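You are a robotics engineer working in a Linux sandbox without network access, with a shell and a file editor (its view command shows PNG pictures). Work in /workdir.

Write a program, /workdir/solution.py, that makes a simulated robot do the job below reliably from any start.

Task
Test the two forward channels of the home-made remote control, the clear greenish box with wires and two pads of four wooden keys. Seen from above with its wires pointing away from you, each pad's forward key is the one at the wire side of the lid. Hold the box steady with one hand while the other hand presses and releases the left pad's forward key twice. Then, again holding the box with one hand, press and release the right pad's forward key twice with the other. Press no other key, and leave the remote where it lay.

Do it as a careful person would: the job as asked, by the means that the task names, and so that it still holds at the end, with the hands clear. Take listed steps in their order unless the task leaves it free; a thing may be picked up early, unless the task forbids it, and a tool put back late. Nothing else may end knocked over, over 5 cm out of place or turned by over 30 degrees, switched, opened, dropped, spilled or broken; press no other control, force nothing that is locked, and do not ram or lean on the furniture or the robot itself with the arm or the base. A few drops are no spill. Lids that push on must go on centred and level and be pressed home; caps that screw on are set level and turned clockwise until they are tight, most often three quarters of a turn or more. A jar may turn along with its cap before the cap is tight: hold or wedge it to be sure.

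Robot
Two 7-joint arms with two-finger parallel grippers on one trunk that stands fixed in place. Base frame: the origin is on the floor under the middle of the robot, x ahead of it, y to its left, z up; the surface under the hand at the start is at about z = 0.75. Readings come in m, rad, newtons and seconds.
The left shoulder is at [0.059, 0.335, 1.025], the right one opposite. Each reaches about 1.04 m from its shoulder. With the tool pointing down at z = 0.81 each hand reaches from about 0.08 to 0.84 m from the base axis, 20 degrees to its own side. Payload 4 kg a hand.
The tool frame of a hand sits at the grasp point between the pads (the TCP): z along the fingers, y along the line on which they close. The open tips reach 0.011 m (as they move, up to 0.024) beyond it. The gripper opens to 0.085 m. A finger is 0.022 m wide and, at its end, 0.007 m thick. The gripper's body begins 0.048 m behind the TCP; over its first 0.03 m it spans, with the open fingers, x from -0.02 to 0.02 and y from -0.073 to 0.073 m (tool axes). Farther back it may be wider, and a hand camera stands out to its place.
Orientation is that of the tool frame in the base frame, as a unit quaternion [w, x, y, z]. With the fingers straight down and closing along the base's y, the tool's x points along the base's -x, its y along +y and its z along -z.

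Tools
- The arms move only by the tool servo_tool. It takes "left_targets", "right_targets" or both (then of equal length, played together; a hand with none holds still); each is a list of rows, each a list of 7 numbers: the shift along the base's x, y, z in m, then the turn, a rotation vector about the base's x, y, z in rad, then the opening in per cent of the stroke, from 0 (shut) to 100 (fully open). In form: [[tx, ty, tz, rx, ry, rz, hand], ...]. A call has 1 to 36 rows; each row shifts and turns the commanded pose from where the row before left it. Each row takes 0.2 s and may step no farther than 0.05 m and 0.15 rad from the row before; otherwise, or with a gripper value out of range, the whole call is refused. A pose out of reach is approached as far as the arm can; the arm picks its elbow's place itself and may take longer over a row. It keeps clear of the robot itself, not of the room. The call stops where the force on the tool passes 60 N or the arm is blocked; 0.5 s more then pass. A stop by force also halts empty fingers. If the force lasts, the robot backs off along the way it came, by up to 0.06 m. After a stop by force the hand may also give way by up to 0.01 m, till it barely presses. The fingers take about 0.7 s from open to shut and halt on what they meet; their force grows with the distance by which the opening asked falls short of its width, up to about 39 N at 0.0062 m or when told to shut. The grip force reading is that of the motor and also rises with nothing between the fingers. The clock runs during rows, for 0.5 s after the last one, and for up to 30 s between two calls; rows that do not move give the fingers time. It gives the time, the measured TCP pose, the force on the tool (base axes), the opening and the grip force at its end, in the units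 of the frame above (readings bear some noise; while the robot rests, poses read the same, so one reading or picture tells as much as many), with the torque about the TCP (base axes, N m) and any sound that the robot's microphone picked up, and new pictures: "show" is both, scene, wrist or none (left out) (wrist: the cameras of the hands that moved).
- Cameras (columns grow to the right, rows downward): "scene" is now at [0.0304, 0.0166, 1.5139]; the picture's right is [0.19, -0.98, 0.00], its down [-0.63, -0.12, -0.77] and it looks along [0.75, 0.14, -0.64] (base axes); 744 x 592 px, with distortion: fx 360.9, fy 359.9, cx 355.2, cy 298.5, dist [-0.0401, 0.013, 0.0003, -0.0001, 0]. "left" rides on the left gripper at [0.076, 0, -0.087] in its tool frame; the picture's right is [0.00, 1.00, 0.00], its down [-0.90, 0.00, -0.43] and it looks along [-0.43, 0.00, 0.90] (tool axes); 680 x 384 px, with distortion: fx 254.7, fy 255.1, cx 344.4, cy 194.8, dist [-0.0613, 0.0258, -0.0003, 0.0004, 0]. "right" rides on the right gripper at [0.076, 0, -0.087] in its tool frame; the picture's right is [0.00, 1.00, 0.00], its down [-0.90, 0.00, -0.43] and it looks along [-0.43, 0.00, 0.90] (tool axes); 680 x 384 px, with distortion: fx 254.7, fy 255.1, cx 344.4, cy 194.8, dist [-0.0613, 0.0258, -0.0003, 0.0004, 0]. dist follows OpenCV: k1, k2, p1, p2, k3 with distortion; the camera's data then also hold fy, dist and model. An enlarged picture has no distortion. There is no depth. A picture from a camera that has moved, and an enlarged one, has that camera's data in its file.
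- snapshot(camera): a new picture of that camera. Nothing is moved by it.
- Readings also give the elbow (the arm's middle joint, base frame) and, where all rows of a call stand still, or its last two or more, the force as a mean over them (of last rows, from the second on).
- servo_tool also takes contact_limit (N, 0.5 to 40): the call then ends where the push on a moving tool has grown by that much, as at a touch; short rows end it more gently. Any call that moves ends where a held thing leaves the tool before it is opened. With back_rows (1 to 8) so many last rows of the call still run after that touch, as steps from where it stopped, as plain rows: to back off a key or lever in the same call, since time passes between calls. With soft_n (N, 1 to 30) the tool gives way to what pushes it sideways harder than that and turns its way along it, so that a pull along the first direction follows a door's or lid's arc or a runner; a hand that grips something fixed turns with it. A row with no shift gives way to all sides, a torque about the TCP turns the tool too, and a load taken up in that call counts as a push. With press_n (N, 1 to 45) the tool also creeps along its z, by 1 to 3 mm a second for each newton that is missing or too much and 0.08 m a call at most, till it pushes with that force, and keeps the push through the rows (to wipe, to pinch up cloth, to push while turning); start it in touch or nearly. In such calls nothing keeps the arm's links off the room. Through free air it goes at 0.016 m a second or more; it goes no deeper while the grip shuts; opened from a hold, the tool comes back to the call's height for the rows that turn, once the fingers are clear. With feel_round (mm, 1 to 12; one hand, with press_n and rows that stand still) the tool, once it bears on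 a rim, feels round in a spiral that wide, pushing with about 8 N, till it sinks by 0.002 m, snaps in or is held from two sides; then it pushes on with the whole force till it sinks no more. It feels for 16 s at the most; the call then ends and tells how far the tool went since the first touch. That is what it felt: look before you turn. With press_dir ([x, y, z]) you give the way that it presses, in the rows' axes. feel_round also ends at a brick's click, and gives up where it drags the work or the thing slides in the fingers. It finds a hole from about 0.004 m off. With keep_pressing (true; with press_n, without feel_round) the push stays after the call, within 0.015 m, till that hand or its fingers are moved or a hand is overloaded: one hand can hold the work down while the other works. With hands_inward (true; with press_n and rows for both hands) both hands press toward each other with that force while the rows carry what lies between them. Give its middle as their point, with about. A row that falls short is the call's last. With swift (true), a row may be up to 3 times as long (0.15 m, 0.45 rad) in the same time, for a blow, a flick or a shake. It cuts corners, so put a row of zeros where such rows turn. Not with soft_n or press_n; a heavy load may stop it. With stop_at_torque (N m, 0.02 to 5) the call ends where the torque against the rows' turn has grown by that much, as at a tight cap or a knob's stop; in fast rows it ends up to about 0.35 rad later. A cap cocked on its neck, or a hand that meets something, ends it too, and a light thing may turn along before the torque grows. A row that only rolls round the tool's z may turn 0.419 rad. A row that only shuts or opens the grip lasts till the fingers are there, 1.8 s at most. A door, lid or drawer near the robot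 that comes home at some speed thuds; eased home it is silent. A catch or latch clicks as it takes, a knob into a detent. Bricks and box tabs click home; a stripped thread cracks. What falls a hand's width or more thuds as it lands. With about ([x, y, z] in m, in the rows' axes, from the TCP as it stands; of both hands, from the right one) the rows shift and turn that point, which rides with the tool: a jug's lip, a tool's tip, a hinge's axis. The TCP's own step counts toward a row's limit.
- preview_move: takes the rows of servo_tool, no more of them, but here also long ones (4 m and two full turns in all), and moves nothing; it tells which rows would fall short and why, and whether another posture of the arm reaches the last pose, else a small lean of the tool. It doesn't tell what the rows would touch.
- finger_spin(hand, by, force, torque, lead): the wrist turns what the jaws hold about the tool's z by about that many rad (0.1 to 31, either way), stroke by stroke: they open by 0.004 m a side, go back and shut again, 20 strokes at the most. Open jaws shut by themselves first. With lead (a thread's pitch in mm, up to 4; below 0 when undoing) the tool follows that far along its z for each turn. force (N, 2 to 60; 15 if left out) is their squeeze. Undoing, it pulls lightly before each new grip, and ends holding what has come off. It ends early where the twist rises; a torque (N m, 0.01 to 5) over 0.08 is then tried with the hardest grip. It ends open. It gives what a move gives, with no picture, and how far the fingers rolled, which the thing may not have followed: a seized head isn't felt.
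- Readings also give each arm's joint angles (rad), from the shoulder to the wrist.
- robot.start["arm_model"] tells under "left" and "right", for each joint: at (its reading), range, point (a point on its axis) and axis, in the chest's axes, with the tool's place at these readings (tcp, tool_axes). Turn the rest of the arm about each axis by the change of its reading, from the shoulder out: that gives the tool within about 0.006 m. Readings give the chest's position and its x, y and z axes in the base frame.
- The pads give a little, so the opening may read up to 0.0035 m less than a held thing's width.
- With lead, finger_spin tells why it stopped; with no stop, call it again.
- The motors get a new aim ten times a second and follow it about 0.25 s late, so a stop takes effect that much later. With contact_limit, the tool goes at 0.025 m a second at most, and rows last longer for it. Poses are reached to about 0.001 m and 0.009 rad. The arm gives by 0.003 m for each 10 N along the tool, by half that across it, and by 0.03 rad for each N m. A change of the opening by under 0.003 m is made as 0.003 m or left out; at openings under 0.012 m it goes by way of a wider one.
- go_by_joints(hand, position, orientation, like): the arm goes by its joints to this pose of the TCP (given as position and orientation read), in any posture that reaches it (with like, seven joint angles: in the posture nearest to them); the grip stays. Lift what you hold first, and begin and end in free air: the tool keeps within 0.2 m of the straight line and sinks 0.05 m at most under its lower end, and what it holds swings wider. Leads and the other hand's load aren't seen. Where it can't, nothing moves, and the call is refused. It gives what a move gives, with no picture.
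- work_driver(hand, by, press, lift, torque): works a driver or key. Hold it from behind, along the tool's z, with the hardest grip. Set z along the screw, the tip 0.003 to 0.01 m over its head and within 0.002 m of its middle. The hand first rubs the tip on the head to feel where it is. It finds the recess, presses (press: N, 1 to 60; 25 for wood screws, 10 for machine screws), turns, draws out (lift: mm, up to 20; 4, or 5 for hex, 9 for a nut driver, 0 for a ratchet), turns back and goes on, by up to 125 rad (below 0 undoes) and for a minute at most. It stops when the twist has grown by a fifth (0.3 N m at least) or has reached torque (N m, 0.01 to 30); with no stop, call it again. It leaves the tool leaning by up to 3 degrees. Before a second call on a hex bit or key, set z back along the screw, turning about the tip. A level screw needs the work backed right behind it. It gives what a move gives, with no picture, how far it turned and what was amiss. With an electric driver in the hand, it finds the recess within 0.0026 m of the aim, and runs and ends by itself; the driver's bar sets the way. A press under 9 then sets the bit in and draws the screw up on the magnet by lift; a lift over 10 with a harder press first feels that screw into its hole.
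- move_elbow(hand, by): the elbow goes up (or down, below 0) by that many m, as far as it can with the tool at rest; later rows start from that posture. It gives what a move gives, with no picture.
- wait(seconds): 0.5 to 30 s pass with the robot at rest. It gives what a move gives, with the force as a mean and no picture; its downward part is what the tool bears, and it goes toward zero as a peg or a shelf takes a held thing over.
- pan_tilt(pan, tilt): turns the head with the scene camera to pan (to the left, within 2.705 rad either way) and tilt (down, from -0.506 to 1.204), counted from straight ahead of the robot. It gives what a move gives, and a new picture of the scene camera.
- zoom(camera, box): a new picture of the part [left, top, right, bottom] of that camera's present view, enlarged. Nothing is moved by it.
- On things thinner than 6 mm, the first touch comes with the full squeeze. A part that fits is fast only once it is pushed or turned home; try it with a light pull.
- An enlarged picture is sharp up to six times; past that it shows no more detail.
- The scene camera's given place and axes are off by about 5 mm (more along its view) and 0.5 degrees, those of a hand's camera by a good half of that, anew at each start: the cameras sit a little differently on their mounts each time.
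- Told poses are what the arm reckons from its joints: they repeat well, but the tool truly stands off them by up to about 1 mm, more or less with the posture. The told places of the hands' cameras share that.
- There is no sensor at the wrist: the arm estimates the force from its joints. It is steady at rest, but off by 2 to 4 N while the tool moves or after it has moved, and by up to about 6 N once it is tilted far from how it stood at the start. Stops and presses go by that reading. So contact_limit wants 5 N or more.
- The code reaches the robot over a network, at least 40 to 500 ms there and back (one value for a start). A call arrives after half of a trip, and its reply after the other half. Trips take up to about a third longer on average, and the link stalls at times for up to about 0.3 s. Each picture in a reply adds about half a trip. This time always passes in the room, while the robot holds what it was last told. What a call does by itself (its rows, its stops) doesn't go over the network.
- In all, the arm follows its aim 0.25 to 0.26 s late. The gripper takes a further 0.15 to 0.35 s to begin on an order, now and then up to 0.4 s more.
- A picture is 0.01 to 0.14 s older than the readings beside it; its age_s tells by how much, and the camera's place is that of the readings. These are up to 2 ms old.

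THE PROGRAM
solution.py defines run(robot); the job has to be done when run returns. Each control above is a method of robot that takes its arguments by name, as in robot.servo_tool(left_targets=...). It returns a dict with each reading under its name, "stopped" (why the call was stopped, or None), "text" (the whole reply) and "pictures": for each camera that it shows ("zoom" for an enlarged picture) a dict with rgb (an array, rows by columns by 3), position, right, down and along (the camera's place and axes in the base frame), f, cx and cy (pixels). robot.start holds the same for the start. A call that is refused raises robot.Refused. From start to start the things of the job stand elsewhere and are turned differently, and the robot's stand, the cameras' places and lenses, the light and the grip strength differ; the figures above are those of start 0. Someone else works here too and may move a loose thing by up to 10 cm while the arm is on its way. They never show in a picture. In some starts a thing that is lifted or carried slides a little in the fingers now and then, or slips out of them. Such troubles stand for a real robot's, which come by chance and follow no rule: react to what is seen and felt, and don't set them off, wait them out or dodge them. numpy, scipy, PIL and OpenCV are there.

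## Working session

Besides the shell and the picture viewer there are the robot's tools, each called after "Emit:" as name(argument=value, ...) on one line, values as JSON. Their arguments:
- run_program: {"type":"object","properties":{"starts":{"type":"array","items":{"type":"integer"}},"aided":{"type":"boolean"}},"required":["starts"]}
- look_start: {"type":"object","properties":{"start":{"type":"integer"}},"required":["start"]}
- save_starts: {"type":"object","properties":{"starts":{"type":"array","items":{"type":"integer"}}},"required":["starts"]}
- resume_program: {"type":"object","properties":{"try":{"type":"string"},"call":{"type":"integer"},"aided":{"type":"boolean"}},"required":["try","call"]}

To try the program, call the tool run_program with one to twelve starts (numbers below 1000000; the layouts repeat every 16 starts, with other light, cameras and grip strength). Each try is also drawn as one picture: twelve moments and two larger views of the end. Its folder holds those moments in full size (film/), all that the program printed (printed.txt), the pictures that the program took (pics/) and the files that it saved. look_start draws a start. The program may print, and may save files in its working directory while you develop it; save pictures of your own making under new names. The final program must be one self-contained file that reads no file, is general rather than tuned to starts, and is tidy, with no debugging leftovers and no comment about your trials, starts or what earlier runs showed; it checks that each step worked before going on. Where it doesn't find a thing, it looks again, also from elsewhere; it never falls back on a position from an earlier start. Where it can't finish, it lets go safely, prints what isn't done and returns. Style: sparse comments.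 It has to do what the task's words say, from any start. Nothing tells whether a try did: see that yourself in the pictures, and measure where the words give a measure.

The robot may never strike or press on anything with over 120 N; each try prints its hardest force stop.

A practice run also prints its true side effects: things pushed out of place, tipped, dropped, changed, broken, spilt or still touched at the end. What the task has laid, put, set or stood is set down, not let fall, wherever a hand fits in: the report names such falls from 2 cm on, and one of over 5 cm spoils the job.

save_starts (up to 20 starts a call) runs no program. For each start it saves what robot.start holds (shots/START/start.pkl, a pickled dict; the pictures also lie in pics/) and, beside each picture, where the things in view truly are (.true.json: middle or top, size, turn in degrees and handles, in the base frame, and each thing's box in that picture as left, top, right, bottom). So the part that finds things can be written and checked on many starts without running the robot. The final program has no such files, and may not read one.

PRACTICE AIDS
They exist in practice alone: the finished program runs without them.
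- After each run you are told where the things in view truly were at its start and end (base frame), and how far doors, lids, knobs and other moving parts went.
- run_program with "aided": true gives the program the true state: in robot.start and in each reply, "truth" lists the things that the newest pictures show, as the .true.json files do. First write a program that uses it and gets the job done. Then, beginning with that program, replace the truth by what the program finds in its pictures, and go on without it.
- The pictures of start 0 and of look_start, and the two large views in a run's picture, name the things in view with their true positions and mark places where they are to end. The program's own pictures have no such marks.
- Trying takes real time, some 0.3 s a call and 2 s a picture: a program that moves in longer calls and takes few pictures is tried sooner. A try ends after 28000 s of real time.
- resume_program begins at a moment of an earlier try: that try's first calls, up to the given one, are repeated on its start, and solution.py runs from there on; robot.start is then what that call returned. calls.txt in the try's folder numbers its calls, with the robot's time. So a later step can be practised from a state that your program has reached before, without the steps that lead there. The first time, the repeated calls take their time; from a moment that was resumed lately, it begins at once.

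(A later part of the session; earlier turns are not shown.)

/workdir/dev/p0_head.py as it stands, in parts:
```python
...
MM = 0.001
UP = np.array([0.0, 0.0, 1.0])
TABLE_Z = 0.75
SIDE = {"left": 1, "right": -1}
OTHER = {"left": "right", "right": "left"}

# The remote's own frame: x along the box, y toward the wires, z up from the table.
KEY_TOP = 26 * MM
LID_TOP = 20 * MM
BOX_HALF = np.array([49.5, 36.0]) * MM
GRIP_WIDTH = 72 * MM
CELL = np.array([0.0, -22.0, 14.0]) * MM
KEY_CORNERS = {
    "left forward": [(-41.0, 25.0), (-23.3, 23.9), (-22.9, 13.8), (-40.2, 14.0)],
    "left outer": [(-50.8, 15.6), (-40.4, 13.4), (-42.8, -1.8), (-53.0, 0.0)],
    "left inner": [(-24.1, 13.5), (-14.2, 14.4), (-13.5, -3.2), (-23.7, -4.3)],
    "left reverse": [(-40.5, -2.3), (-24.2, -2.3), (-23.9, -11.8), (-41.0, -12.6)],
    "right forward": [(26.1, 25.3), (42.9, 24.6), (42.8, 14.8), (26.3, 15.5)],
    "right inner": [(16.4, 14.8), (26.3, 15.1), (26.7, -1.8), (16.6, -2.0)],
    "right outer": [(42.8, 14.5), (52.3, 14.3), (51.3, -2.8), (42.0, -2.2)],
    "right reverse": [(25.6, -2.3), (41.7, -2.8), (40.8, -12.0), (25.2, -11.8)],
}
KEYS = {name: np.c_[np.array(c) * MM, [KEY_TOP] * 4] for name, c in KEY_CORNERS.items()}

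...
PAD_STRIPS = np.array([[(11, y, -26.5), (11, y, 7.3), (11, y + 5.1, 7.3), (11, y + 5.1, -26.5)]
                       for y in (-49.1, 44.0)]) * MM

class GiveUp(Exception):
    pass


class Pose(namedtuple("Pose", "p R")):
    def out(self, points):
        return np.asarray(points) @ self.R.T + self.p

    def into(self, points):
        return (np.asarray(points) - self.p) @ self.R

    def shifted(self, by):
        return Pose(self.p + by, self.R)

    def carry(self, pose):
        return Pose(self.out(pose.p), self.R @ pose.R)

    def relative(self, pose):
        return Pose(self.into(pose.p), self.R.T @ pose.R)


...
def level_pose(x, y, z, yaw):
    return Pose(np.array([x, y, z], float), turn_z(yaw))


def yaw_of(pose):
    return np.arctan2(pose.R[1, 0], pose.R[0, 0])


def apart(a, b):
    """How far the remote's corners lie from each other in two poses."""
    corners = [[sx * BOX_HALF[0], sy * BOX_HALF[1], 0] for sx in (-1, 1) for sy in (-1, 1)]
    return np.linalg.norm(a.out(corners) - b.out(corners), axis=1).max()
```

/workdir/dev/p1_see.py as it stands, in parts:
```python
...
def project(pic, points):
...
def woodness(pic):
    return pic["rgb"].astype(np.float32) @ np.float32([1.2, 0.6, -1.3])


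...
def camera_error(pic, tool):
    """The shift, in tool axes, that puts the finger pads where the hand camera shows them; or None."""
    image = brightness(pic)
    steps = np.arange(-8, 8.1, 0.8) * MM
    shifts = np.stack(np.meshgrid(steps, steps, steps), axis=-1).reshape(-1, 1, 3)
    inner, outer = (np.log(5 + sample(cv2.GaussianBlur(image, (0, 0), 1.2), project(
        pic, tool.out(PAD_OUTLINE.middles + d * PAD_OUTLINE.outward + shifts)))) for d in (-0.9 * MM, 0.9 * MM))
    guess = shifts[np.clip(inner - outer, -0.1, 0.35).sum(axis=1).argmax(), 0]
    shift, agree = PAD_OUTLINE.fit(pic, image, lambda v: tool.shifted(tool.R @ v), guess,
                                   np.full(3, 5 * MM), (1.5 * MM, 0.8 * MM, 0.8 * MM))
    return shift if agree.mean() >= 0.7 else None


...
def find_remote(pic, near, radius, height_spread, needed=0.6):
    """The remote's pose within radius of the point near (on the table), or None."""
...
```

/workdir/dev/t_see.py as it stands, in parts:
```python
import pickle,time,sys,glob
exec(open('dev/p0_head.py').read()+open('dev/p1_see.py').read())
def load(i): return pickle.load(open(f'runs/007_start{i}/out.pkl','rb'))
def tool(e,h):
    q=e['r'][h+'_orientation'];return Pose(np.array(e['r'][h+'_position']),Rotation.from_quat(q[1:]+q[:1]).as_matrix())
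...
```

```bash
cd /workdir; python3 - <<'E'
import re
s=open('dev/p0_head.py').read()
new='''KEY_CORNERS = {
    "left forward": [(-40.8, 24.9), (-23.4, 23.8), (-22.7, 13.5), (-39.9, 13.7)],
    "left outer": [(-50.4, 15.3), (-40.2, 13.1), (-42.2, -2.0), (-52.6, -0.5)],
    "left inner": [(-23.7, 13.2), (-13.6, 14.3), (-13.2, -3.4), (-23.3, -4.6)],
    "left reverse": [(-39.9, -2.6), (-23.7, -2.6), (-23.7, -12.2), (-40.7, -13.0)],
    "right forward": [(26.4, 25.5), (43.1, 24.8), (43.0, 15.1), (26.5, 15.6)],
    "right inner": [(16.8, 14.6), (26.4, 15.4), (27.1, -1.8), (18.1, -2.0)],
    "right outer": [(43.2, 14.6), (52.5, 14.6), (51.6, -2.7), (42.4, -2.0)],
    "right reverse": [(26.1, -2.2), (42.2, -2.6), (41.4, -11.9), (25.7, -11.8)],
}
'''
s=re.sub(r'KEY_CORNERS = \{.*?\n\}\n',new,s,flags=re.S)
open('dev/p0_head.py','w').write(s)
E
cat > dev/p2_plan.py <<'E'


# ---------------------------------------------------------------- planning, in the remote's frame

def lean(azimuth, elevation, roll=0):
    """Tool axes of a hand whose wrist lies that way from its tips, camera on top, then rolled (degrees)."""
    return Rotation.from_euler("ZYZ", [azimuth, -90 - elevation, roll], degrees=True).as_matrix()


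def between(a, b, count):
    turn = Rotation.from_matrix(b.R @ a.R.T).as_rotvec()
    return [Pose(a.p + t * (b.p - a.p), Rotation.from_rotvec(t * turn).as_matrix() @ a.R)
            for t in np.linspace(0, 1, count)]


def hand_distance(points, gap):
    """From points in the tool frame to the hand with its fingers that far apart; sizes are in mm."""
    x, y, z = np.moveaxis(np.float32(points) / np.float32(MM), -1, 0)
    y = abs(y)

    def outside(value, low, high):
        return np.maximum(np.maximum(low - value, value - high), 0) ** 2

    def block(xs, ys, zs, x=x, z=z):
        return outside(x, *xs) + outside(y, *ys) + outside(z, *zs)

    def bar(a, b, radius, half_width):
        dy, dz = b[0] - a[0], b[1] - a[1]
        t = np.clip(((y - a[0]) * dy + (z - a[1]) * dz) / (dy * dy + dz * dz), 0, 1)
        across = np.hypot(y - a[0] - t * dy, z - a[1] - t * dz)
        return outside(x, -half_width, half_width) + outside(across, 0, radius)

    def drum(radius, zs):
        return outside(np.hypot(x, y), 0, radius) + outside(z, *zs)

    pad = gap / MM / 2
    drop = (57.2 ** 2 - (pad - 5.5) ** 2) ** 0.5 - 57
    root, knuckle, crank = (pad + 7, drop - 20), (pad + 24, drop - 26), (54 + 0.19 * pad, -62 - 0.565 * pad)
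    camera = {"x": 0.9 * (x - 80) + 0.43 * (z + 99), "z": 0.9 * (z + 99) - 0.43 * (x - 80)}
    parts = [block((-11, 11), (pad, pad + 7.5), (drop - 14, drop + 24)),
             block((-8, 8), (pad, pad + 13.5), (drop - 20, drop + 18)),
             bar(root, knuckle, 8, 14), bar(knuckle, crank, 7.5, 14), bar(crank, (30, -84), 8, 14),
             bar((13, -77), root, 7, 18), bar((0, -85), (17, -85), 26, 19),
             block((-16, 16), (0, 26), (-80, -48)), drum(38, (-250, -100)), drum(48, (-355, -250)),
             block((-55, -30), (0, 22), (-119, -81)), block((30, 73), (0, 47), (-164, -137)),
             block((-13, 13), (0, 13), (-13, 13), **camera), block((-55, 0), (0, 7), (-8, 4), **camera)]
    return np.sqrt(np.min(parts, axis=0)) * MM


def hand_skin(gap):
    """Points on the hand's surface, densest at the fingers."""
    points = np.mgrid[-75:115:5, -95:96:5, -370:45:5].reshape(3, -1).T * MM
    distance = hand_distance(points, gap)
    near = (distance > MM) & (distance < 10 * MM)
    points, distance = points[near], distance[near, None]
    slope = np.stack([hand_distance(points + 0.1 * MM * axis, gap) for axis in np.eye(3)], axis=1) - distance
    points -= distance * slope / np.maximum(np.linalg.norm(slope, axis=1, keepdims=True), 1e-9)
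    cell = np.select([points[:, 2:] > -0.04, points[:, 2:] > -0.17], [5, 9], 24)
    return points[np.unique(np.c_[np.floor(points / MM / cell), cell], axis=0, return_index=True)[1]]


def key_points(skip):
    """Points all over the tops of the keys, except the one named."""
    s, t = np.mgrid[0:1:7j, 0:1:7j].reshape(2, -1)
    weights = np.c_[(1 - s) * (1 - t), s * (1 - t), s * t, (1 - s) * t]
    return np.vstack([weights @ quad for name, quad in KEYS.items() if name != skip])


SHUT_HAND = hand_skin(0.0)
FINGERTIP = np.array([(x, y, 24) for x in (-11, 11) for y in (-6, 6)]) * MM
PAD_HEEL = np.array([-11, 0, 15]) * MM
WRIST = np.array([0, 0, -0.3095])
REACH = 0.72

Hold = namedtuple("Hold", "hand pose gap")
Plan = namedtuple("Plan", "hold axes merit")


def fingertip_on(spot, axes):
    """The pose of the shut hand whose lowest corner or edge lies on the spot."""
    corners = FINGERTIP @ axes.T
    return Pose(spot - corners[corners[:, 2] < corners[:, 2].min() + 0.5 * MM].mean(axis=0), axes)


def key_pose(key, axes):
    # A little toward the wires, where the key has no neighbours.
    return fingertip_on(KEYS[key].mean(axis=0) + [0, MM, 0], axes)


def viewing_pose(axes, shut):
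    """Where the hand's camera sees the keys between the open fingers, or over the shut ones."""
    camera, ray = axes @ [0.076, 0, -0.087], axes @ ([-0.17, 0, 0.985] if shut else [-0.43, 0, 0.9])
    return Pose(KEY_TOP * UP - camera + ray * (camera[2] + 0.075) / ray[2], axes)
E
cat > /tmp/t1.py <<'E'
import time;t=time.time()
exec(open('dev/p0_head.py').read()+open('dev/p1_see.py').read()+open('dev/p2_plan.py').read())
print(time.time()-t,len(SHUT_HAND))
import sys;sys.path.insert(0,'dev');import base2
print(abs(lean(200,40,30)-base2.lean(200,40,30)).max())
print(hand_distance(SHUT_HAND,0).max(),viewing_pose(lean(0,38),False).p,viewing_pose(lean(0,38),True).p)
t=time.time();hand_distance(np.random.rand(100,len(SHUT_HAND),3),.072);print(time.time()-t)
E
python3 /tmp/t1.py
```

```text
0.7378084659576416 1348
4.440892098500626e-16
0.0043201162 [0.07203804 0.         0.101     ] [0.14915768 0.         0.101     ]
0.018998146057128906
```

```bash
cd /workdir; python3 - <<'E'
s=open('dev/p2_plan.py').read()
s=s.replace('''    points -= distance * slope / np.maximum(np.linalg.norm(slope, axis=1, keepdims=True), 1e-9)
''','''    points -= distance * slope / np.maximum(np.linalg.norm(slope, axis=1, keepdims=True), 1e-9)
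    points = points[hand_distance(points, gap) < 0.5 * MM]
''')
open('dev/p2_plan.py','w').write(s)
E
cat > /tmp/t2.py <<'E'
import time,sys;t=time.time()
exec(open('dev/p0_head.py').read()+open('dev/p1_see.py').read()+open('dev/p2_plan.py').read())
from functools import lru_cache
np.set_printoptions(suppress=True,precision=0,linewidth=200)
SHOULDER={h:np.array([.059,.335*s,1.025]) for h,s in SIDE.items()}
FW=['left forward','right forward']
LE=[(a,e,r) for a in range(0,360,15) for e in (35,45,55,65) for r in (0,-30,30,-60,60,-90,90)]
AX=[lean(*l) for l in LE]
KP=[[key_pose(k,R) for R in AX] for k in FW]
body=SHUT_HAND[SHUT_HAND[:,2]<-0.02]
keyc=np.array([[hand_distance(p.shifted(-2*MM*UP).into(key_points(k)),0).min() for p in ps] for k,ps in zip(FW,KP)])
floor=np.array([[p.out(body)[:,2].min()-KEY_TOP for p in ps] for ps in KP])
HO=[(end,el,Pose(np.array([end*42,0,5])*MM-lean(90-90*end,el)@PAD_HEEL,lean(90-90*end,el))) for end in(-1,1) for el in(38,48,60)]
gap=np.array([[[hand_distance(h.into(p.out(SHUT_HAND)),.072).min() for p in ps] for ps in KP] for _,_,h in HO])
W=np.array([[p.out(WRIST) for p in ps] for ps in KP]);M=np.array([[p.out([0,0,-.2]) for p in ps] for ps in KP])
print(time.time()-t)
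def line(m,w,s):
    return np.concatenate([np.linspace(m,w,3,axis=-2),np.linspace(w,np.broadcast_to(s,w.shape),8,axis=-2)],axis=-2)
NEED=np.array([7,2,5,0,0,130])*MM;AMPLE=np.array([25,5,30,30,30,220])*MM
def plan(box,single=True):
    best=(-1,)
    for h in SIDE:
        sh,sp=box.into(SHOULDER[h]),box.into(SHOULDER[OTHER[h]])
        lp=line(M,W,sp);rp=REACH-np.linalg.norm(W-sp,axis=-1)
        for i,(end,el,hp) in enumerate(HO):
            rh=REACH-np.linalg.norm(hp.out(WRIST)-sh)
            if rh<0: continue
            lh=line(hp.out([0,0,-.2]),hp.out(WRIST),sh)
            arms=np.linalg.norm(lp[...,None,:]-lh,axis=-1).min(axis=(-1,-2))
            m=np.stack([gap[i],keyc,floor,rp,np.full_like(rp,rh),arms],-1)
            if single: m=m.min(0,keepdims=True)
            x=(m-NEED)/(AMPLE-NEED);sc=np.where((x>=0).all(-1),np.sqrt(np.clip(x,0,1)).sum(-1)-np.abs(np.array(LE)[:,2])*1e-3,-1)
            k=sc.max(1).argmin();j=sc[k].argmax()
            if sc[k,j]>best[0]: best=(round(sc[k,j],2),h,end,el,(round(LE[j][0]+np.degrees(yaw_of(box)))%360,*LE[j][1:]),m[k,j]*1000)
    return best
L=[(0.747,-0.103,99),(0.738,-0.174,165),(0.805,-0.005,3),(0.758,-0.026,-121),(0.711,-0.048,26),(0.789,0.164,136),(0.722,-0.104,22),(0.835,0.096,-110),(0.821,0.105,-109),(0.817,0.026,174),(0.802,-0.008,-65),(0.834,-0.106,-112),(0.779,-0.067,32),(0.712,-0.067,-133),(0.851,-0.03,66),(0.768,0.171,136)]
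if __name__=='__main__':
  for i,(x,y,a) in enumerate(L):
    b=level_pose(x,y,.75,np.radians(a));print(i,*plan(b),'|',plan(b,False)[0])
  for x in (.6,.7,.75,.8,.85,.9,.95):
    print(x,[ (sum(plan(level_pose(x,y,.75,np.radians(a)))[0]>0 for a in range(0,360,15)),sum(plan(level_pose(x,y,.75,np.radians(a)),False)[0]>0 for a in range(0,360,15))) for y in (0,.1,.2,.3)])
E
python3 /tmp/t2.py | sed 's/np.int64//g'
```

```text
4.3232810497283936
0 5.12 left 1 38 (219, 55, 30) [  9.   4.  30. 177.  57. 270.] | 5.13
1 4.71 left 1 38 (270, 55, 30) [ 10.   3.  30.  13. 128. 252.] | 5.13
2 -1 | 4.75
3 4.77 right 1 38 (104, 35, 30) [  8.   4.  16.  45. 164. 313.] | 4.77
4 5.07 right -1 38 (101, 45, -30) [ 10.   4.  21.  77. 294. 272.] | 5.3
5 5.04 left 1 38 (241, 45, 30) [  8.   5.  24.  38. 195. 271.] | 5.04
6 5.07 right -1 38 (97, 45, -30) [ 10.   4.  21.  36. 304. 272.] | 5.2
7 4.56 right 1 38 (130, 35, 30) [  9.   3.  16.  84.  23. 290.] | 4.64
8 4.77 right 1 38 (116, 35, 30) [  8.   4.  16.  43.  30. 313.] | 4.77
9 -1 | 3.7
10 4.96 left -1 38 (235, 45, 30) [  8.   4.  24.  62.  92. 275.] | 5.07
11 4.69 right 1 38 (128, 35, 30) [  9.   3.  16.  44.  50. 290.] | 4.74
12 5.07 right -1 38 (107, 45, -30) [ 10.   4.  21.  32. 229. 272.] | 5.19
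13 4.72 right 1 38 (92, 35, 30) [  8.   4.  16.  27. 258. 313.] | 4.77
14 5.2 right -1 38 (126, 45, -30) [ 10.   5.  21.  51.  42. 293.] | 5.2
15 5.04 left 1 38 (241, 45, 30) [  8.   5.  24.  54. 215. 271.] | 5.05
0.6 [((24), (24)), ((24), (24)), ((24), (24)), ((24), (24))]
0.7 [((24), (24)), ((24), (24)), ((23), (24)), ((19), (21))]
0.75 [((21), (24)), ((21), (24)), ((19), (22)), ((16), (18))]
0.8 [((18), (20)), ((16), (20)), ((15), (18)), ((5), (6))]
0.85 [((11), (15)), ((11), (15)), ((8), (10)), (0, 0)]
0.9 [((7), (11)), ((3), (7)), ((2), (3)), (0, 0)]
0.95 [(0, (3)), (0, (1)), (0, 0), (0, 0)]
```

```bash
cd /workdir; python3 - <<'E'
s=open('dev/p2_plan.py').read()
s=s[:s.index('SHUT_HAND = ')]+'''SHUT_HAND = hand_skin(0.0)
HAND_BODY = SHUT_HAND[SHUT_HAND[:, 2] < -0.02]
FINGERTIP = np.array([(x, y, 24) for x in (-11, 11) for y in (-6, 6)]) * MM
PAD_HEEL = np.array([-11, 0, 15]) * MM
SHANK, WRIST = np.array([[0, 0, -0.2], [0, 0, -0.3095]])
REACH = 0.72

# Room that a plan needs, and room beyond which more is no better.
ROOM = {"hands": (0.007, 0.03), "keys": (0.002, 0.005), "clutter": (0.005, 0.035), "reach": (0.0, 0.04),
        "arms": (0.13, 0.22)}

Stance = namedtuple("Stance", "hand pose gap merit arm")


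def merit(**room):
    shares = np.array([(value - ROOM[name][0]) / np.ptp(ROOM[name]) for name, value in room.items()])
    return np.sqrt(np.minimum(shares, 1)).sum() if shares.min() >= 0 else -np.inf


def stances(box, poses, gap, key=None):
    """The poses that a hand can reach without brushing the clutter or any key but the one named."""
    others = key_points(skip=key)
    for pose in poses:
        for hand, shoulder in SHOULDERS.items():
            wrist, shoulder = pose.out(WRIST), box.into(shoulder)
            reach = REACH - np.linalg.norm(wrist - shoulder)
            if reach < 0:
                continue
            room = {} if gap else {"keys": hand_distance(pose.shifted(-2 * MM * UP).into(others), 0).min(),
                                   "clutter": pose.out(HAND_BODY)[:, 2].min() - KEY_TOP}
            arm = np.vstack([np.linspace(pose.out(SHANK), wrist, 3), np.linspace(wrist, shoulder, 8)])
            stance = Stance(hand, pose, gap, merit(reach=reach, **room), arm)
            if stance.merit > -np.inf:
                yield stance


def fingertip_on(spot, axes):
    """The pose of the shut hand whose lowest corner or edge lies on the spot."""
    corners = FINGERTIP @ axes.T
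    return Pose(spot - corners[corners[:, 2] < corners[:, 2].min() + 0.5 * MM].mean(axis=0), axes)


def end_grips(box):
    """Two fingers across one end of the box, the hand leaning out and away from the keys."""
    leans = [(end, lean(90 - 90 * end, elevation)) for end in (-1, 1) for elevation in (38, 48, 60)]
    return stances(box, [Pose(np.array([42 * end, 0, 5]) * MM - axes @ PAD_HEEL, axes) for end, axes in leans],
                   GRIP_WIDTH)


def lid_holds(box):
    """Shut fingertips bearing on the bare lid, for where no end is in reach."""
    return stances(box, [fingertip_on(np.array([x, -27 * MM, LID_TOP]), lean(azimuth, elevation))
                         for x in (-0.034, 0.034) for azimuth in range(0, 360, 20) for elevation in (35, 50)], 0.0)


def presses(box, key):
    # A little toward the wires, where the key has no neighbours.
    spot = KEYS[key].mean(axis=0) + [0, MM, 0]
    return stances(box, [fingertip_on(spot, lean(azimuth, elevation, roll)) for roll in (0, -30, 30, -60, 60, -90, 90)
                         for elevation in (55, 45, 65, 35) for azimuth in range(0, 360, 15)], 0.0, key)


def hand_gap(hold, pose):
    return hand_distance(hold.pose.relative(pose).out(SHUT_HAND), hold.gap).min()


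def pairings(box, key):
    """Ways for one hand to hold and the other to press, best first."""
    pressing = list(presses(box, key))
    for holding in (end_grips, lid_holds):
        ranked = []
        for hold in holding(box):
            for press in pressing:
                arms = np.linalg.norm(hold.arm[:, None] - press.arm, axis=2).min()
                if hold.hand != press.hand and arms >= ROOM["arms"][0]:
                    hands = hand_gap(hold, press.pose.shifted(-2 * MM * UP))
                    ranked.append((hold.merit + press.merit + merit(arms=arms) + 2 * merit(hands=hands), hold, press))
        ranked.sort(key=lambda entry: -entry[0])
        yield from ((hold, press) for score, hold, press in ranked[:25] if score > -np.inf)


def viewing_pose(stance):
    """Where the hand's camera sees the keys between the open fingers, or over the shut ones."""
    axes = stance.pose.R
    camera, ray = axes @ [0.076, 0, -0.087], axes @ ([-0.43, 0, 0.9] if stance.gap else [-0.17, 0, 0.985])
    return Pose(KEY_TOP * UP - camera + ray * (camera[2] + 0.075) / ray[2], axes)
'''
open('dev/p2_plan.py','w').write(s)
s=open('dev/p0_head.py').read()
s=s.replace('''OTHER = {"left": "right", "right": "left"}
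''','''SHOULDERS = {hand: np.array([0.059, 0.335 * side, 1.025]) for hand, side in SIDE.items()}
''')
open('dev/p0_head.py','w').write(s)
E
cat > /tmp/t3.py <<'E'
import time,sys;t=time.time()
exec(open('dev/p0_head.py').read()+open('dev/p1_see.py').read()+open('dev/p2_plan.py').read())
np.set_printoptions(suppress=True,precision=0,linewidth=200)
L=[(0.747,-0.103,99),(0.738,-0.174,165),(0.805,-0.005,3),(0.758,-0.026,-121),(0.711,-0.048,26),(0.789,0.164,136),(0.722,-0.104,22),(0.835,0.096,-110),(0.821,0.105,-109),(0.817,0.026,174),(0.802,-0.008,-65),(0.834,-0.106,-112),(0.779,-0.067,32),(0.712,-0.067,-133),(0.851,-0.03,66),(0.768,0.171,136)]
def desc(b,s):
    P=b.carry(s.pose);a,e,r=Rotation.from_matrix(P.R).as_euler('ZYZ',degrees=True)
    return f"{s.hand[0]}({(a+180)%360:.0f},{e-90:.0f},{(r+360)%360-180:.0f}) r{1000*(REACH-np.linalg.norm(P.out(WRIST)-SHOULDERS[s.hand])):.0f}"
if __name__=='__main__':
  for i,(x,y,a) in enumerate(L):
    b=level_pose(x,y,.75,np.radians(a));o=[]
    for k in ('left forward','right forward'):
        t=time.time();h,p=next(pairings(b,k))
        v=viewing_pose(p);g=min(hand_gap(h,q) for q in between(v,p.pose.shifted(.012*UP),12))
        o.append(f"{'grip' if h.gap else 'LID'} {desc(b,h)} {desc(b,p)} gap {1000*hand_gap(h,p.pose.shifted(-2*MM*UP)):.0f}/{1000*g:.0f} key {1000*hand_distance(p.pose.shifted(-2*MM*UP).into(key_points(k)),0).min():.1f}")
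    print(i,a,' | '.join(o),round(time.time()-t,1))
E
python3 /tmp/t3.py
```

```text
0 99 grip l(99,38,0) r57 r(219,45,30) r220 gap 50/54 key 5.4 | grip r(279,60,0) r0 l(114,45,30) r117 gap 48/55 key 5.4 0.4
1 165 grip l(165,38,0) r128 r(240,45,-30) r126 gap 31/40 key 4.8 | grip l(165,38,0) r128 r(270,55,30) r78 gap 8/13 key 3.4 0.4
2 3 grip r(183,38,0) r163 l(108,55,-60) r40 gap 8/1 key 3.4 | grip r(183,38,0) r163 l(138,55,-30) r45 gap 30/0 key 4.2 0.2
3 -121 grip r(239,38,0) r164 l(149,65,0) r38 gap 40/27 key 5.3 | grip r(239,38,0) r164 l(119,35,30) r123 gap 8/13 key 3.5 0.3
4 26 grip r(206,38,0) r294 l(86,55,-30) r61 gap 11/15 key 4.3 | grip r(206,38,0) r294 l(131,45,30) r166 gap 34/43 key 4.7 0.4
5 136 grip l(136,38,0) r195 r(241,45,30) r38 gap 50/52 key 4.7 | grip l(136,38,0) r195 r(241,45,30) r62 gap 7/12 key 4.7 0.3
6 22 grip r(202,38,0) r304 l(97,55,-30) r64 gap 11/16 key 3.5 | grip r(202,38,0) r304 l(127,45,30) r125 gap 34/43 key 4.7 0.3
7 -110 grip r(250,38,0) r23 l(145,55,-30) r52 gap 49/41 key 5.0 | grip r(250,38,0) r23 l(130,35,30) r101 gap 8/13 key 3.5 0.2
8 -109 grip r(251,38,0) r30 l(131,55,-30) r43 gap 51/52 key 5.4 | grip r(251,38,0) r30 l(131,35,30) r118 gap 8/13 key 3.5 0.2
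9 174 grip l(174,38,0) r171 r(234,45,60) r45 gap 35/8 key 5.9 | LID l(114,35,0) r30 r(189,45,30) r135 gap 37/40 key 5.4 0.9
10 -65 grip l(115,38,0) r92 r(235,35,30) r105 gap 10/17 key 3.9 | grip l(115,38,0) r92 r(220,55,30) r54 gap 50/41 key 5.0 0.2
11 -112 grip r(248,38,0) r50 l(158,45,0) r39 gap 39/44 key 3.4 | grip r(248,38,0) r50 l(128,35,30) r44 gap 8/13 key 3.5 0.2
12 32 grip r(212,38,0) r229 l(107,55,-30) r49 gap 11/16 key 3.5 | grip r(212,38,0) r229 l(137,45,30) r110 gap 34/43 key 4.7 0.3
13 -133 grip r(227,38,0) r258 l(137,65,0) r51 gap 40/27 key 5.3 | grip r(227,38,0) r258 l(107,35,30) r121 gap 8/13 key 3.5 0.3
14 66 grip r(246,38,0) r42 l(141,55,-30) r42 gap 11/16 key 3.5 | grip r(246,38,0) r42 l(171,45,30) r87 gap 34/43 key 4.7 0.2
15 136 grip l(136,38,0) r215 r(241,45,30) r54 gap 50/52 key 4.7 | grip l(136,38,0) r215 r(241,55,30) r37 gap 8/13 key 3.4 0.3
```

```bash
cd /workdir; python3 - <<'E'
s=open('dev/p2_plan.py').read()
s=s[:s.index('def viewing_pose')]+'''def viewing_pose(stance):
    """Where the hand waits and its camera sees the keys between the open fingers."""
    return stance.pose.shifted(0.075 * UP if stance.gap else 0.025 * UP - 0.09 * stance.pose.R[:, 2])
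'''
s=s.replace("np.array([42 * end, 0, 5])","np.array([43 * end, 0, 4.5])")
s=s.replace('''for roll in (0, -30, 30, -60, 60, -90, 90)
                         for elevation in (55, 45, 65, 35) for azimuth in range(0, 360, 15)]''','''for roll in (0, -30, 30, -50, 50, -70, 70)
                         for elevation in (50, 57, 43, 65, 35) for azimuth in range(0, 360, 10)]''')
s=s.replace("SHUT_HAND = hand_skin(0.0)","SHUT_HAND, OPEN_HAND = hand_skin(0.0), hand_skin(0.085)")
s=s.replace('''def hand_gap(hold, pose):
    return hand_distance(hold.pose.relative(pose).out(SHUT_HAND), hold.gap).min()''','''def hand_gap(hold, pose, skin=SHUT_HAND):
    return hand_distance(hold.pose.relative(pose).out(skin), hold.gap).min()''')
open('dev/p2_plan.py','w').write(s)
E
sed -i 's|{1000\*g:.0f} key|{1000*g:.0f}/{1000*hand_gap(h,v,OPEN_HAND):.0f} key|' /tmp/t3.py; python3 /tmp/t3.py
```

```text
0 99 grip l(99,38,0) r58 r(219,50,30) r201 gap 50/55/93 key 4.9 | grip r(279,60,0) r0 l(129,50,30) r132 gap 45/48/89 key 5.1 1.0
1 165 grip l(165,38,0) r129 r(225,50,50) r157 gap 42/40/50 key 5.1 | grip l(165,38,0) r129 r(275,57,30) r63 gap 10/14/38 key 3.4 0.8
2 3 grip r(183,38,0) r164 l(103,50,-50) r38 gap 9/6/30 key 3.7 | grip r(183,38,0) r164 l(133,50,-50) r57 gap 34/41/48 key 5.3 0.5
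3 -121 grip r(239,38,0) r165 l(149,65,0) r38 gap 41/32/40 key 5.3 | grip r(239,38,0) r165 l(109,35,30) r88 gap 8/15/74 key 4.5 0.6
4 26 grip r(206,38,0) r295 l(86,50,-30) r67 gap 11/16/56 key 5.1 | grip r(206,38,0) r295 l(136,50,30) r154 gap 34/44/63 key 4.4 0.8
5 136 grip l(136,38,0) r195 r(196,50,50) r45 gap 42/40/50 key 5.1 | grip l(136,38,0) r195 r(246,50,30) r33 gap 8/14/51 key 4.4 0.6
6 22 grip r(202,38,0) r305 l(92,57,-30) r46 gap 12/17/38 key 3.5 | grip r(202,38,0) r305 l(132,50,30) r114 gap 34/44/63 key 4.4 0.7
7 -110 grip r(250,38,0) r23 l(160,57,0) r56 gap 43/32/41 key 4.6 | grip r(250,38,0) r23 l(120,35,30) r66 gap 8/15/74 key 4.5 0.4
8 -109 grip r(251,38,0) r30 l(161,57,0) r73 gap 43/32/41 key 4.6 | grip r(251,38,0) r30 l(121,35,30) r83 gap 8/15/74 key 4.5 0.4
9 174 grip l(174,38,0) r172 r(224,50,50) r49 gap 32/37/45 key 5.4 | grip l(174,38,0) r172 r(254,50,50) r35 gap 7/8/30 key 3.2 0.6
10 -65 grip l(115,38,0) r92 r(235,35,30) r105 gap 11/18/44 key 3.9 | grip l(115,38,0) r92 r(225,57,30) r38 gap 52/47/62 key 5.9 0.5
11 -112 grip r(248,38,0) r50 l(138,43,-30) r37 gap 53/57/74 key 4.0 | grip r(248,38,0) r50 l(128,35,30) r44 gap 9/14/62 key 3.5 0.3
12 32 grip r(212,38,0) r230 l(102,50,-30) r49 gap 11/17/51 key 4.6 | grip r(212,38,0) r230 l(142,50,30) r95 gap 34/44/63 key 4.4 0.6
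13 -133 grip r(227,38,0) r259 l(137,65,0) r51 gap 41/32/40 key 5.3 | grip r(227,38,0) r259 l(97,35,30) r81 gap 8/15/74 key 4.5 0.6
14 66 grip r(246,38,0) r43 l(126,50,-30) r42 gap 11/16/56 key 5.1 | grip r(246,38,0) r43 l(176,50,30) r60 gap 34/44/63 key 4.4 0.4
15 136 grip l(136,38,0) r216 r(196,50,50) r57 gap 42/40/50 key 5.1 | grip l(136,38,0) r216 r(246,50,30) r48 gap 8/14/51 key 4.4 0.6
```

```bash
cd /workdir; python3 - <<'E'
s=open('dev/p2_plan.py').read()
a=s.index('def hand_gap');
s=s[:a]+'''def viewing_pose(stance):
    """Where the hand waits and its camera sees the keys between the open fingers."""
    return stance.pose.shifted(0.075 * UP if stance.gap else 0.025 * UP - 0.09 * stance.pose.R[:, 2])


def hovering_pose(stance):
    return stance.pose.shifted((0.032 if stance.gap else 0.012) * UP)


def hand_gap(hold, poses, skin):
    return hand_distance([hold.pose.relative(pose).out(skin) for pose in poses], hold.gap).min()


def pairings(holds, pressing):
    """The best ways for one hand to hold while the other comes in and presses, best first."""
    ranked = []
    for press in pressing:
        poses = [press.pose.shifted(-2 * MM * UP), *between(hovering_pose(press), viewing_pose(press), 5)[1:3]]
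        for hold in holds:
            arms = np.linalg.norm(hold.arm[:, None] - press.arm, axis=2).min()
            if hold.hand != press.hand and arms >= ROOM["arms"][0]:
                hands = hand_gap(hold, poses, SHUT_HAND)
                ranked.append((hold.merit + press.merit + merit(arms=arms) + 2 * merit(hands=hands), hold, press))
    ranked.sort(key=lambda entry: -entry[0])
    return [(hold, press) for score, hold, press in ranked[:30] if score > -np.inf]


def way_is_clear(hold, press, start):
    view = viewing_pose(press)
    return (hand_gap(hold, between(start, view, 25), OPEN_HAND) > 3 * ROOM["hands"][0]
            and hand_gap(hold, between(view, hovering_pose(press), 20), SHUT_HAND) > ROOM["hands"][0])
'''
s=s.replace('"hands": (0.007, 0.03)','"hands": (0.005, 0.03)')
open('dev/p2_plan.py','w').write(s)
s=open('dev/p0_head.py').read()
s=s.replace('''class GiveUp(Exception):
    pass
''','''class Setback(Exception):
    """A step did not work out; the hands draw back before anything else is tried."""
''')
open('dev/p0_head.py','w').write(s)
s=open('dev/p1_see.py').read()
s=s.replace('''    steps = np.arange(-8, 8.1, 0.8) * MM
    shifts = np.stack(np.meshgrid(steps, steps, steps), axis=-1).reshape(-1, 1, 3)
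''','''    camera_axes = np.array([pic["right"], pic["down"], pic["along"]]) @ tool.R
    shifts = (np.mgrid[-9:9.1:0.75, -9:9.1:0.75, -18:18.1:1.2].reshape(3, -1).T * MM @ camera_axes)[:, None]
''')
open('dev/p1_see.py','w').write(s)
E
cat > dev/p3_move.py <<'E'


# ---------------------------------------------------------------- moving

READY = {hand: Pose(np.array([0.58, 0.36 * side, 0.98]), lean(180, 65)) for hand, side in SIDE.items()}
ELBOW_UP = [0.0, 0.4, 0.0, 1.9, 0.0, 0.5, 0.0]
HEAD_VIEWS = [(0.0, 0.75), (0.45, 0.8), (-0.45, 0.8), (0.0, 1.05), (0.0, 0.55)]


def difference(a, b):
    return b.p - a.p, Rotation.from_matrix(b.R @ a.R.T).as_rotvec()


class Arms:
    """The robot's moves and looks. Each hand remembers the way it came in, to leave by it."""

    def __init__(self, robot):
        self.robot = robot
        self.now = dict(robot.start)
        self.opening = dict.fromkeys(SIDE, 100.0)
        self.way_back = {hand: [] for hand in SIDE}
        self.camera_shift = {}

    def call(self, tool, **arguments):
        reply = getattr(self.robot, tool)(**arguments)
        self.now.update(reply)
        return reply

    def pose(self, hand):
        w, x, y, z = self.now[f"{hand}_orientation"]
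        return Pose(np.array(self.now[f"{hand}_position"]), Rotation.from_quat([x, y, z, w]).as_matrix())

    def rows(self, hand, shift, turn, count):
        return [[*map(float, np.r_[shift, turn] / count), self.opening[hand]]] * count

    def servo(self, hand, rows, **options):
        for first in range(0, len(rows), 36):
            reply = self.call("servo_tool", **{f"{hand}_targets": rows[first:first + 36]}, **options)
            if reply["stopped"]:
                break
        return reply

    def move(self, hand, goal, step=0.035, **options):
        """Goes straight to the goal and tells whether the hand got there."""
        shift, turn = difference(self.pose(hand), goal)
        count = int(max(np.linalg.norm(shift) / step, np.linalg.norm(turn) / 0.11)) + 1
        self.servo(hand, self.rows(hand, shift, turn, count), **options)
        shift, turn = difference(self.pose(hand), goal)
        return np.linalg.norm(shift) < 3 * MM and np.linalg.norm(turn) < 0.03

    def advance(self, hand, goal, **options):
        self.way_back[hand].append(self.pose(hand))
        return self.move(hand, goal, **options)

    def sink(self, hand, by):
        """A slow move straight down, or up; gives whether a click was heard."""
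        rows = self.rows(hand, -by * UP, np.zeros(3), int(abs(by) / (3.5 * MM)) + 1)
        return "click" in str(self.servo(hand, rows + self.rows(hand, np.zeros(3), np.zeros(3), 1)).get("heard"))

    def set_fingers(self, hand, opening):
        if opening != self.opening[hand]:
            self.opening[hand] = opening
            self.servo(hand, self.rows(hand, np.zeros(3), np.zeros(3), 3))

    def withdraw(self, hand, stop_short=0):
        if self.opening[hand] > 0:
            self.set_fingers(hand, 100.0)
        way = self.way_back[hand]
        while len(way) > stop_short:
            self.move(hand, way.pop(), step=0.015 if way else 0.035)
        self.set_fingers(hand, 100.0)

    def can_reach(self, hand, poses):
        rows = [self.rows(hand, *difference(a, b), 1)[0] for a, b in zip([self.pose(hand), *poses], poses)]
        return "every row is in reach" in self.robot.preview_move(**{f"{hand}_targets": rows})["text"]

    def get_ready(self, hand):
        goal = READY[hand]
        x, y, z, w = map(float, Rotation.from_matrix(goal.R).as_quat())
        try:
            self.call("go_by_joints", hand=hand, position=goal.p.tolist(), orientation=[w, x, y, z], like=ELBOW_UP)
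        except self.robot.Refused:
            return False
        return np.linalg.norm(self.pose(hand).p - goal.p) < 0.02

    def corrected(self, camera, pic):
        if camera not in self.camera_shift:
            return pic
        return {**pic, "position": pic["position"] - self.pose(camera).R @ self.camera_shift[camera]}

    def snapshot(self, camera):
        return self.corrected(camera, self.call("snapshot", camera=camera)["pictures"][camera])

    def enlarge(self, camera, pic, points):
        uv = np.clip(project(pic, points), 0, pic["rgb"].shape[1::-1])
        box = [int(edge) for edge in (*uv.min(axis=0), *uv.max(axis=0))]
        return self.corrected(camera, self.call("zoom", camera=camera, box=box)["pictures"]["zoom"])

    def check_camera(self, hand):
        """Finds how the hand's camera sits, turning the hand to the light if its fingers are hard to make out."""
        around = np.vstack([PAD_STRIPS.reshape(-1, 3) + [x, y, 0] for x in (-0.012, 0.012) for y in (-0.012, 0.012)])
        for axes in (None, lean(180, 40), lean(180, 50, 35), lean(180, 50, -35)):
            if axes is not None:
                self.advance(hand, Pose(READY[hand].p, axes))
            pic = self.enlarge(hand, self.snapshot(hand), self.pose(hand).out(around))
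            shift = camera_error(pic, self.pose(hand))
            self.withdraw(hand)
            if shift is not None:
                self.camera_shift[hand] = shift
                return
        raise Setback(f"the {hand} camera does not show its own fingers")

    def survey(self):
        """Roughly where the remote lies."""
        for pan, tilt in HEAD_VIEWS:
            pic = self.call("pan_tilt", pan=pan, tilt=tilt)["pictures"]["scene"]
            centre = pic["position"] + pic["along"] * (TABLE_Z - pic["position"][2]) / pic["along"][2]
            pic = self.enlarge("scene", pic, centre + [[x, y, 0] for x in (-0.25, 0.2) for y in (-0.3, 0.3)])
            box = find_remote(pic, centre, 0.33, 0.01)
            if box is not None:
                return level_pose(*box.p[:2], TABLE_Z, yaw_of(box))
        for hand in SIDE:
            box = find_remote(self.snapshot(hand), np.r_[self.pose(hand).p[:2], TABLE_Z], 0.35, 0.01)
            if box is not None:
                return box
        raise Setback("the remote is nowhere to be seen")

    def look(self, hand, expected):
        """Exactly where the remote lies, as that hand's camera sees it."""
        pic = self.snapshot(hand)
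        box = find_remote(pic, expected.p, 0.12, 0.01, needed=0.45)
        if box is not None:
            frame = [[x, y, KEY_TOP] for x in (-0.06, 0.06) for y in (-0.022, 0.034)]
            pic = self.enlarge(hand, pic, box.out(frame))
            box, agreement = refine_remote(pic, woodness(pic), box, 0.01)
            if agreement > 0.55:
                return box
        raise Setback(f"the {hand} camera does not show the remote where it was")


# ---------------------------------------------------------------- the job

class Job:
    def __init__(self, robot):
        self.arms = Arms(robot)
        self.to_press = ["left forward"] * 2 + ["right forward"] * 2
        self.hold = None
        self.failed = set()

    def work(self):
        arms = self.arms
        unready = [hand for hand in SIDE if not arms.get_ready(hand)]
        if not all(arms.get_ready(hand) or arms.move(hand, READY[hand]) for hand in unready):
            raise Setback("the hands cannot get to their places beside the work")
        for hand in SIDE:
            if hand not in arms.camera_shift:
                arms.check_camera(hand)
        box = arms.survey()
        while self.to_press:
            key = self.to_press[0]
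            plan = self.hold and self.choose(box, key, [self.hold])
            if not plan:
                self.let_go()
                plan, box = self.take_hold(box, key)
            self.test_key(box, key, plan[1])
        arms.withdraw(self.hold.hand, stop_short=1)
        moved = apart(arms.look(self.hold.hand, box), box)
        print(f"Both forward keys clicked twice; the remote lies within {moved / MM:.0f} mm of where it was.")

    def let_go(self):
        holder = self.hold and self.hold.hand
        self.hold = None
        for hand in sorted(SIDE, key=lambda hand: hand == holder):
            self.arms.withdraw(hand)

    def fail(self, stance, why):
        self.failed.add((stance.hand, stance.pose.p.tobytes()))
        raise Setback(why)

    def untried(self, options):
        return [stance for stance in options if (stance.hand, stance.pose.p.tobytes()) not in self.failed]

    def in_reach(self, box, stance):
        way = [viewing_pose(stance), hovering_pose(stance), stance.pose.shifted(-0.006 * UP * (not stance.gap))]
        return self.arms.can_reach(stance.hand, [box.carry(pose) for pose in way])

    def choose(self, box, key, holds):
        """A hold and a press that go together, or None."""
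        holds = self.untried(holds)
        reachable = {id(hold): True for hold in holds if hold is self.hold}
        for hold, press in pairings(holds, self.untried(presses(box, key))):
            if not way_is_clear(hold, press, box.relative(READY[press.hand])):
                continue
            if id(hold) not in reachable:
                reachable[id(hold)] = self.in_reach(box, hold)
            if reachable[id(hold)] and self.in_reach(box, press):
                return hold, press
        return None

    def take_hold(self, box, key):
        arms = self.arms
        for _ in range(5):
            plan = self.choose(box, key, end_grips(box)) or self.choose(box, key, lid_holds(box))
            if not plan:
                raise Setback(f"no way to hold the remote and reach the {key} key")
            hold, press = plan
            hand = hold.hand
            arms.withdraw(press.hand)
            go = arms.move if arms.way_back[hand] else arms.advance
            if not go(hand, box.carry(viewing_pose(hold))):
                self.fail(hold, f"the {hand} hand did not get over the remote")
            planned, box = box, arms.look(hand, box)
            if apart(planned, box) > 5 * MM:
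                continue
            arms.set_fingers(hand, 100.0 if hold.gap else 0.0)
            if not arms.advance(hand, box.carry(hovering_pose(hold)), step=0.015):
                self.fail(hold, f"the {hand} hand did not get down to the remote")
            if hold.gap:
                planned, box = box, arms.look(hand, box)
            if apart(planned, box) <= 5 * MM:
                self.settle(box, hold)
                return plan, box
            arms.withdraw(hand, stop_short=1)
        raise Setback("the remote does not stay in one place")

    def settle(self, box, hold):
        """Lowers the hovering hand and makes its hold firm."""
        arms, hand = self.arms, hold.hand
        self.hold = hold
        goal = box.carry(hold.pose)
        arms.move(hand, box.carry(hovering_pose(hold)))
        arms.advance(hand, goal, step=0.005, contact_limit=7)
        if arms.pose(hand).p[2] > goal.p[2] + 4 * MM:
            self.fail(hold, f"the {hand} hand met something on its way down")
        if hold.gap:
            arms.set_fingers(hand, 100 * (GRIP_WIDTH - 3 * MM) / STROKE)
        else:
            arms.sink(hand, 6 * MM)
        if not self.is_held(box):
            self.fail(hold, f"the {hand} hand has no firm hold of the remote")

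    def is_held(self, box):
        hand, now = self.hold.hand, self.arms.now
        if self.hold.gap:
            return abs(now[f"{hand}_opening"] - GRIP_WIDTH - MM) < 3.3 * MM and now[f"{hand}_finger_force"] > 6
        return abs(self.arms.pose(hand).p[2] - box.carry(self.hold.pose).p[2]) < 4 * MM

    def test_key(self, held, key, press):
        arms, hand = self.arms, press.hand
        if not arms.advance(hand, held.carry(viewing_pose(press))):
            self.fail(press, f"the {hand} hand did not get over the {key} key")
        box = arms.look(hand, held)
        if apart(box, held) > 7 * MM:
            raise Setback("the remote is not where it was gripped")
        arms.set_fingers(hand, 0.0)
        if not arms.advance(hand, box.carry(hovering_pose(press)), step=0.005, contact_limit=10):
            self.fail(press, f"the {hand} hand did not get down to the {key} key")
        arms.advance(hand, box.carry(press.pose).shifted(CLEAR * UP), step=0.004)
        while self.to_press[:1] == [key]:
            if not self.is_held(held):
                raise Setback("the hold on the remote has slipped")
            if not self.stroke(hand):
                self.fail(press, f"the {key} key did not click")
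            self.to_press.pop(0)
            if arms.pose(hand).p[2] < box.carry(press.pose).p[2] + CLEAR / 2:
                raise Setback(f"the finger did not come off the {key} key")
        arms.withdraw(hand)

    def stroke(self, hand):
        """Down until the key has clicked and bears on its stop, then up again; gives whether it clicked."""
        arms = self.arms
        top = arms.pose(hand).p[2]
        asked, step, clicked = 0.0, CLEAR + 4 * MM, False
        while asked < CLEAR + 8.5 * MM:
            clicked |= arms.sink(hand, step)
            asked, step = asked + step, 1.5 * MM
            # The arm gives about a millimetre for each newton.
            held_back = asked - (top - arms.pose(hand).p[2])
            if held_back > (2 * MM if clicked else 6 * MM):
                break
        arms.sink(hand, -asked)
        return clicked


def run(robot):
    job = Job(robot)
    for _ in range(6):
        try:
            job.work()
        except (Setback, robot.Refused) as why:
            print(f"Setback: {why}")
        job.let_go()
        if not job.to_press:
            return
    print("Not done: still to be pressed:", ", ".join(job.to_press))
E
python3 - <<'E'
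s=open('/workdir/dev/p0_head.py').read()
s=s.replace('''GRIP_WIDTH = 72 * MM
''','''GRIP_WIDTH = 72 * MM
STROKE = 85 * MM
CLEAR = 5 * MM
''')
open('/workdir/dev/p0_head.py','w').write(s)
E
cat > dev/dbg.py <<'E'


import pickle, time
_run = run
_LOG = open("log.txt", "w")
_KEEP = []
def _log(*a): print(*a, file=_LOG, flush=True)
def _truth(reply):
    for t in reply.get("truth") or []:
        if t["name"] == "remote control": _truth.box = level_pose(*t["centre"][:2], .75, np.radians(t["yaw"]))
_truth.box = None
class _Spy:
    def __init__(s, robot): s.r = robot; s.start = robot.start; s.Refused = robot.Refused; _truth(robot.start); s.n = 0
    def __getattr__(s, name):
        def f(**k):
            import inspect
            who = [fr.function for fr in inspect.stack(0)[1:7] if fr.function not in ("call", "servo", "work", "run", "<module>")]
            try: r = getattr(s.r, name)(**k)
            except Exception as e: _log("REFUSED", name, e); raise
            s.n += 1; _truth(r)
            notes = [l for l in r["text"].split("\n") if not l.startswith(("left_", "right_", "chest", "head", "t:"))]
            hs = [h for h in SIDE if h + "_targets" in k or k.get("hand") == h]
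            if name in ("servo_tool", "go_by_joints"):
                h = hs[0]; o = "left" if h == "right" else "right"
                _log(s.n, f"t{r['t']:.1f}", "<".join(who[:3]), h[0], r[h + "_position"], "F", r[h + "_wrist_force"], "Fo", r[o + "_wrist_force"], "op", r[h + "_opening"], r[h + "_finger_force"], "J", np.round(r[h + "_joint angles"], 1), r["stopped"] or "", notes or "")
            elif name == "preview_move": _log(s.n, name, hs, notes)
            else:
                _KEEP.append(dict(n=s.n, name=name, k=k, r=r))
                if r.get("heard"): _log(s.n, name, "HEARD", r["heard"])
            return r
        return f
def _wrap(cls, name, show):
    f = getattr(cls, name)
    def g(self, *a, **k):
        r = f(self, *a, **k); _log("##", name, show(self, r, *a)); return r
    setattr(cls, name, g)
def _err(b):
    if _truth.box is None: return np.round([*b.p * 1000, np.degrees(yaw_of(b))], 1)
    d = _truth.box.relative(b); return "err", np.round([*d.p * 1000, np.degrees(yaw_of(d))], 1), np.round(b.p, 3)
def _desc(b, s):
    P = b.carry(s.pose); a, e, r = Rotation.from_matrix(P.R).as_euler("ZYZ", degrees=True)
    return f"{s.hand[0]}({(a+180)%360:.0f},{e-90:.0f},{(r+360)%360-180:.0f})"
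_wrap(Arms, "look", lambda s, r, *a: (a[0], _err(r), round(_refine.last, 2)))
_wrap(Arms, "survey", lambda s, r: _err(r))
_wrap(Arms, "check_camera", lambda s, r, h: np.round(s.camera_shift[h] * 1000, 1))
_wrap(Job, "choose", lambda s, r, b, k, h: r and (k, r[0].gap, _desc(b, r[0]), _desc(b, r[1]), round(1000 * float(hand_gap(r[0], [r[1].pose], SHUT_HAND)), 1)))
_refine = refine_remote
def refine_remote(*a):
    r = _refine(*a); _refine.last = r[1]; return r
def run(robot):
    try: _run(_Spy(robot))
    finally: pickle.dump(_KEEP, open("keep.pkl", "wb"))
E
cat > dev/build.sh <<'E'
#!/bin/bash
cd /workdir; cat dev/p0_head.py dev/p1_see.py dev/p2_plan.py dev/p3_move.py > solution.py
if [ "$1" == "dbg" ]; then cat dev/dbg.py $2 >> solution.py; fi
python3 -c "import solution"
E
chmod +x dev/build.sh; dev/build.sh dbg; python3 dev/t_see.py | cut -c1-100 | grep '^l'
```

```text
l [ 7.01  0.32 -6.46] r [ 3.44 -0.14 -0.7 ] l [ 7.35 -0.63 -6.41] r [ 3.49  1.91 -0.64] 
l [-4.33  1.37  5.57] r [-1.31  1.27  1.19] l None r [-0.98  1.53  0.57] 
l [ 1.02 -0.64  0.28] r [ 2.79 -1.39  3.88] l [ 0.64 -1.55  0.43] r [ 2.89 -0.54  4.87] 
l [-1.37  0.46 -1.34] r [-2.6   0.83  4.59] l [-1.43  0.22 -1.32] r [-2.14  1.78  4.41] 
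l [ 0.84  0.79 -5.4 ] r [3.62 2.17 2.66] l [ 0.97  0.85 -5.45] r [3.13 1.83 2.62] 
l [ 1.6  -2.03  1.94] r [ 0.11 -2.32 -1.95] l [ 1.44 -1.78  1.58] r [ 0.4  -2.45 -2.76] 
l [-1.97 -2.35  4.89] r [ 1.74 -0.01 -6.34] l [-1.75 -1.95  4.2 ] r [ 1.89  0.34 -6.44] 
l [-0.91  1.4  -0.71] r [ 5.85  2.46 -5.8 ] l [-0.15  1.01 -0.72] r [ 6.12  2.4  -6.28] 
```

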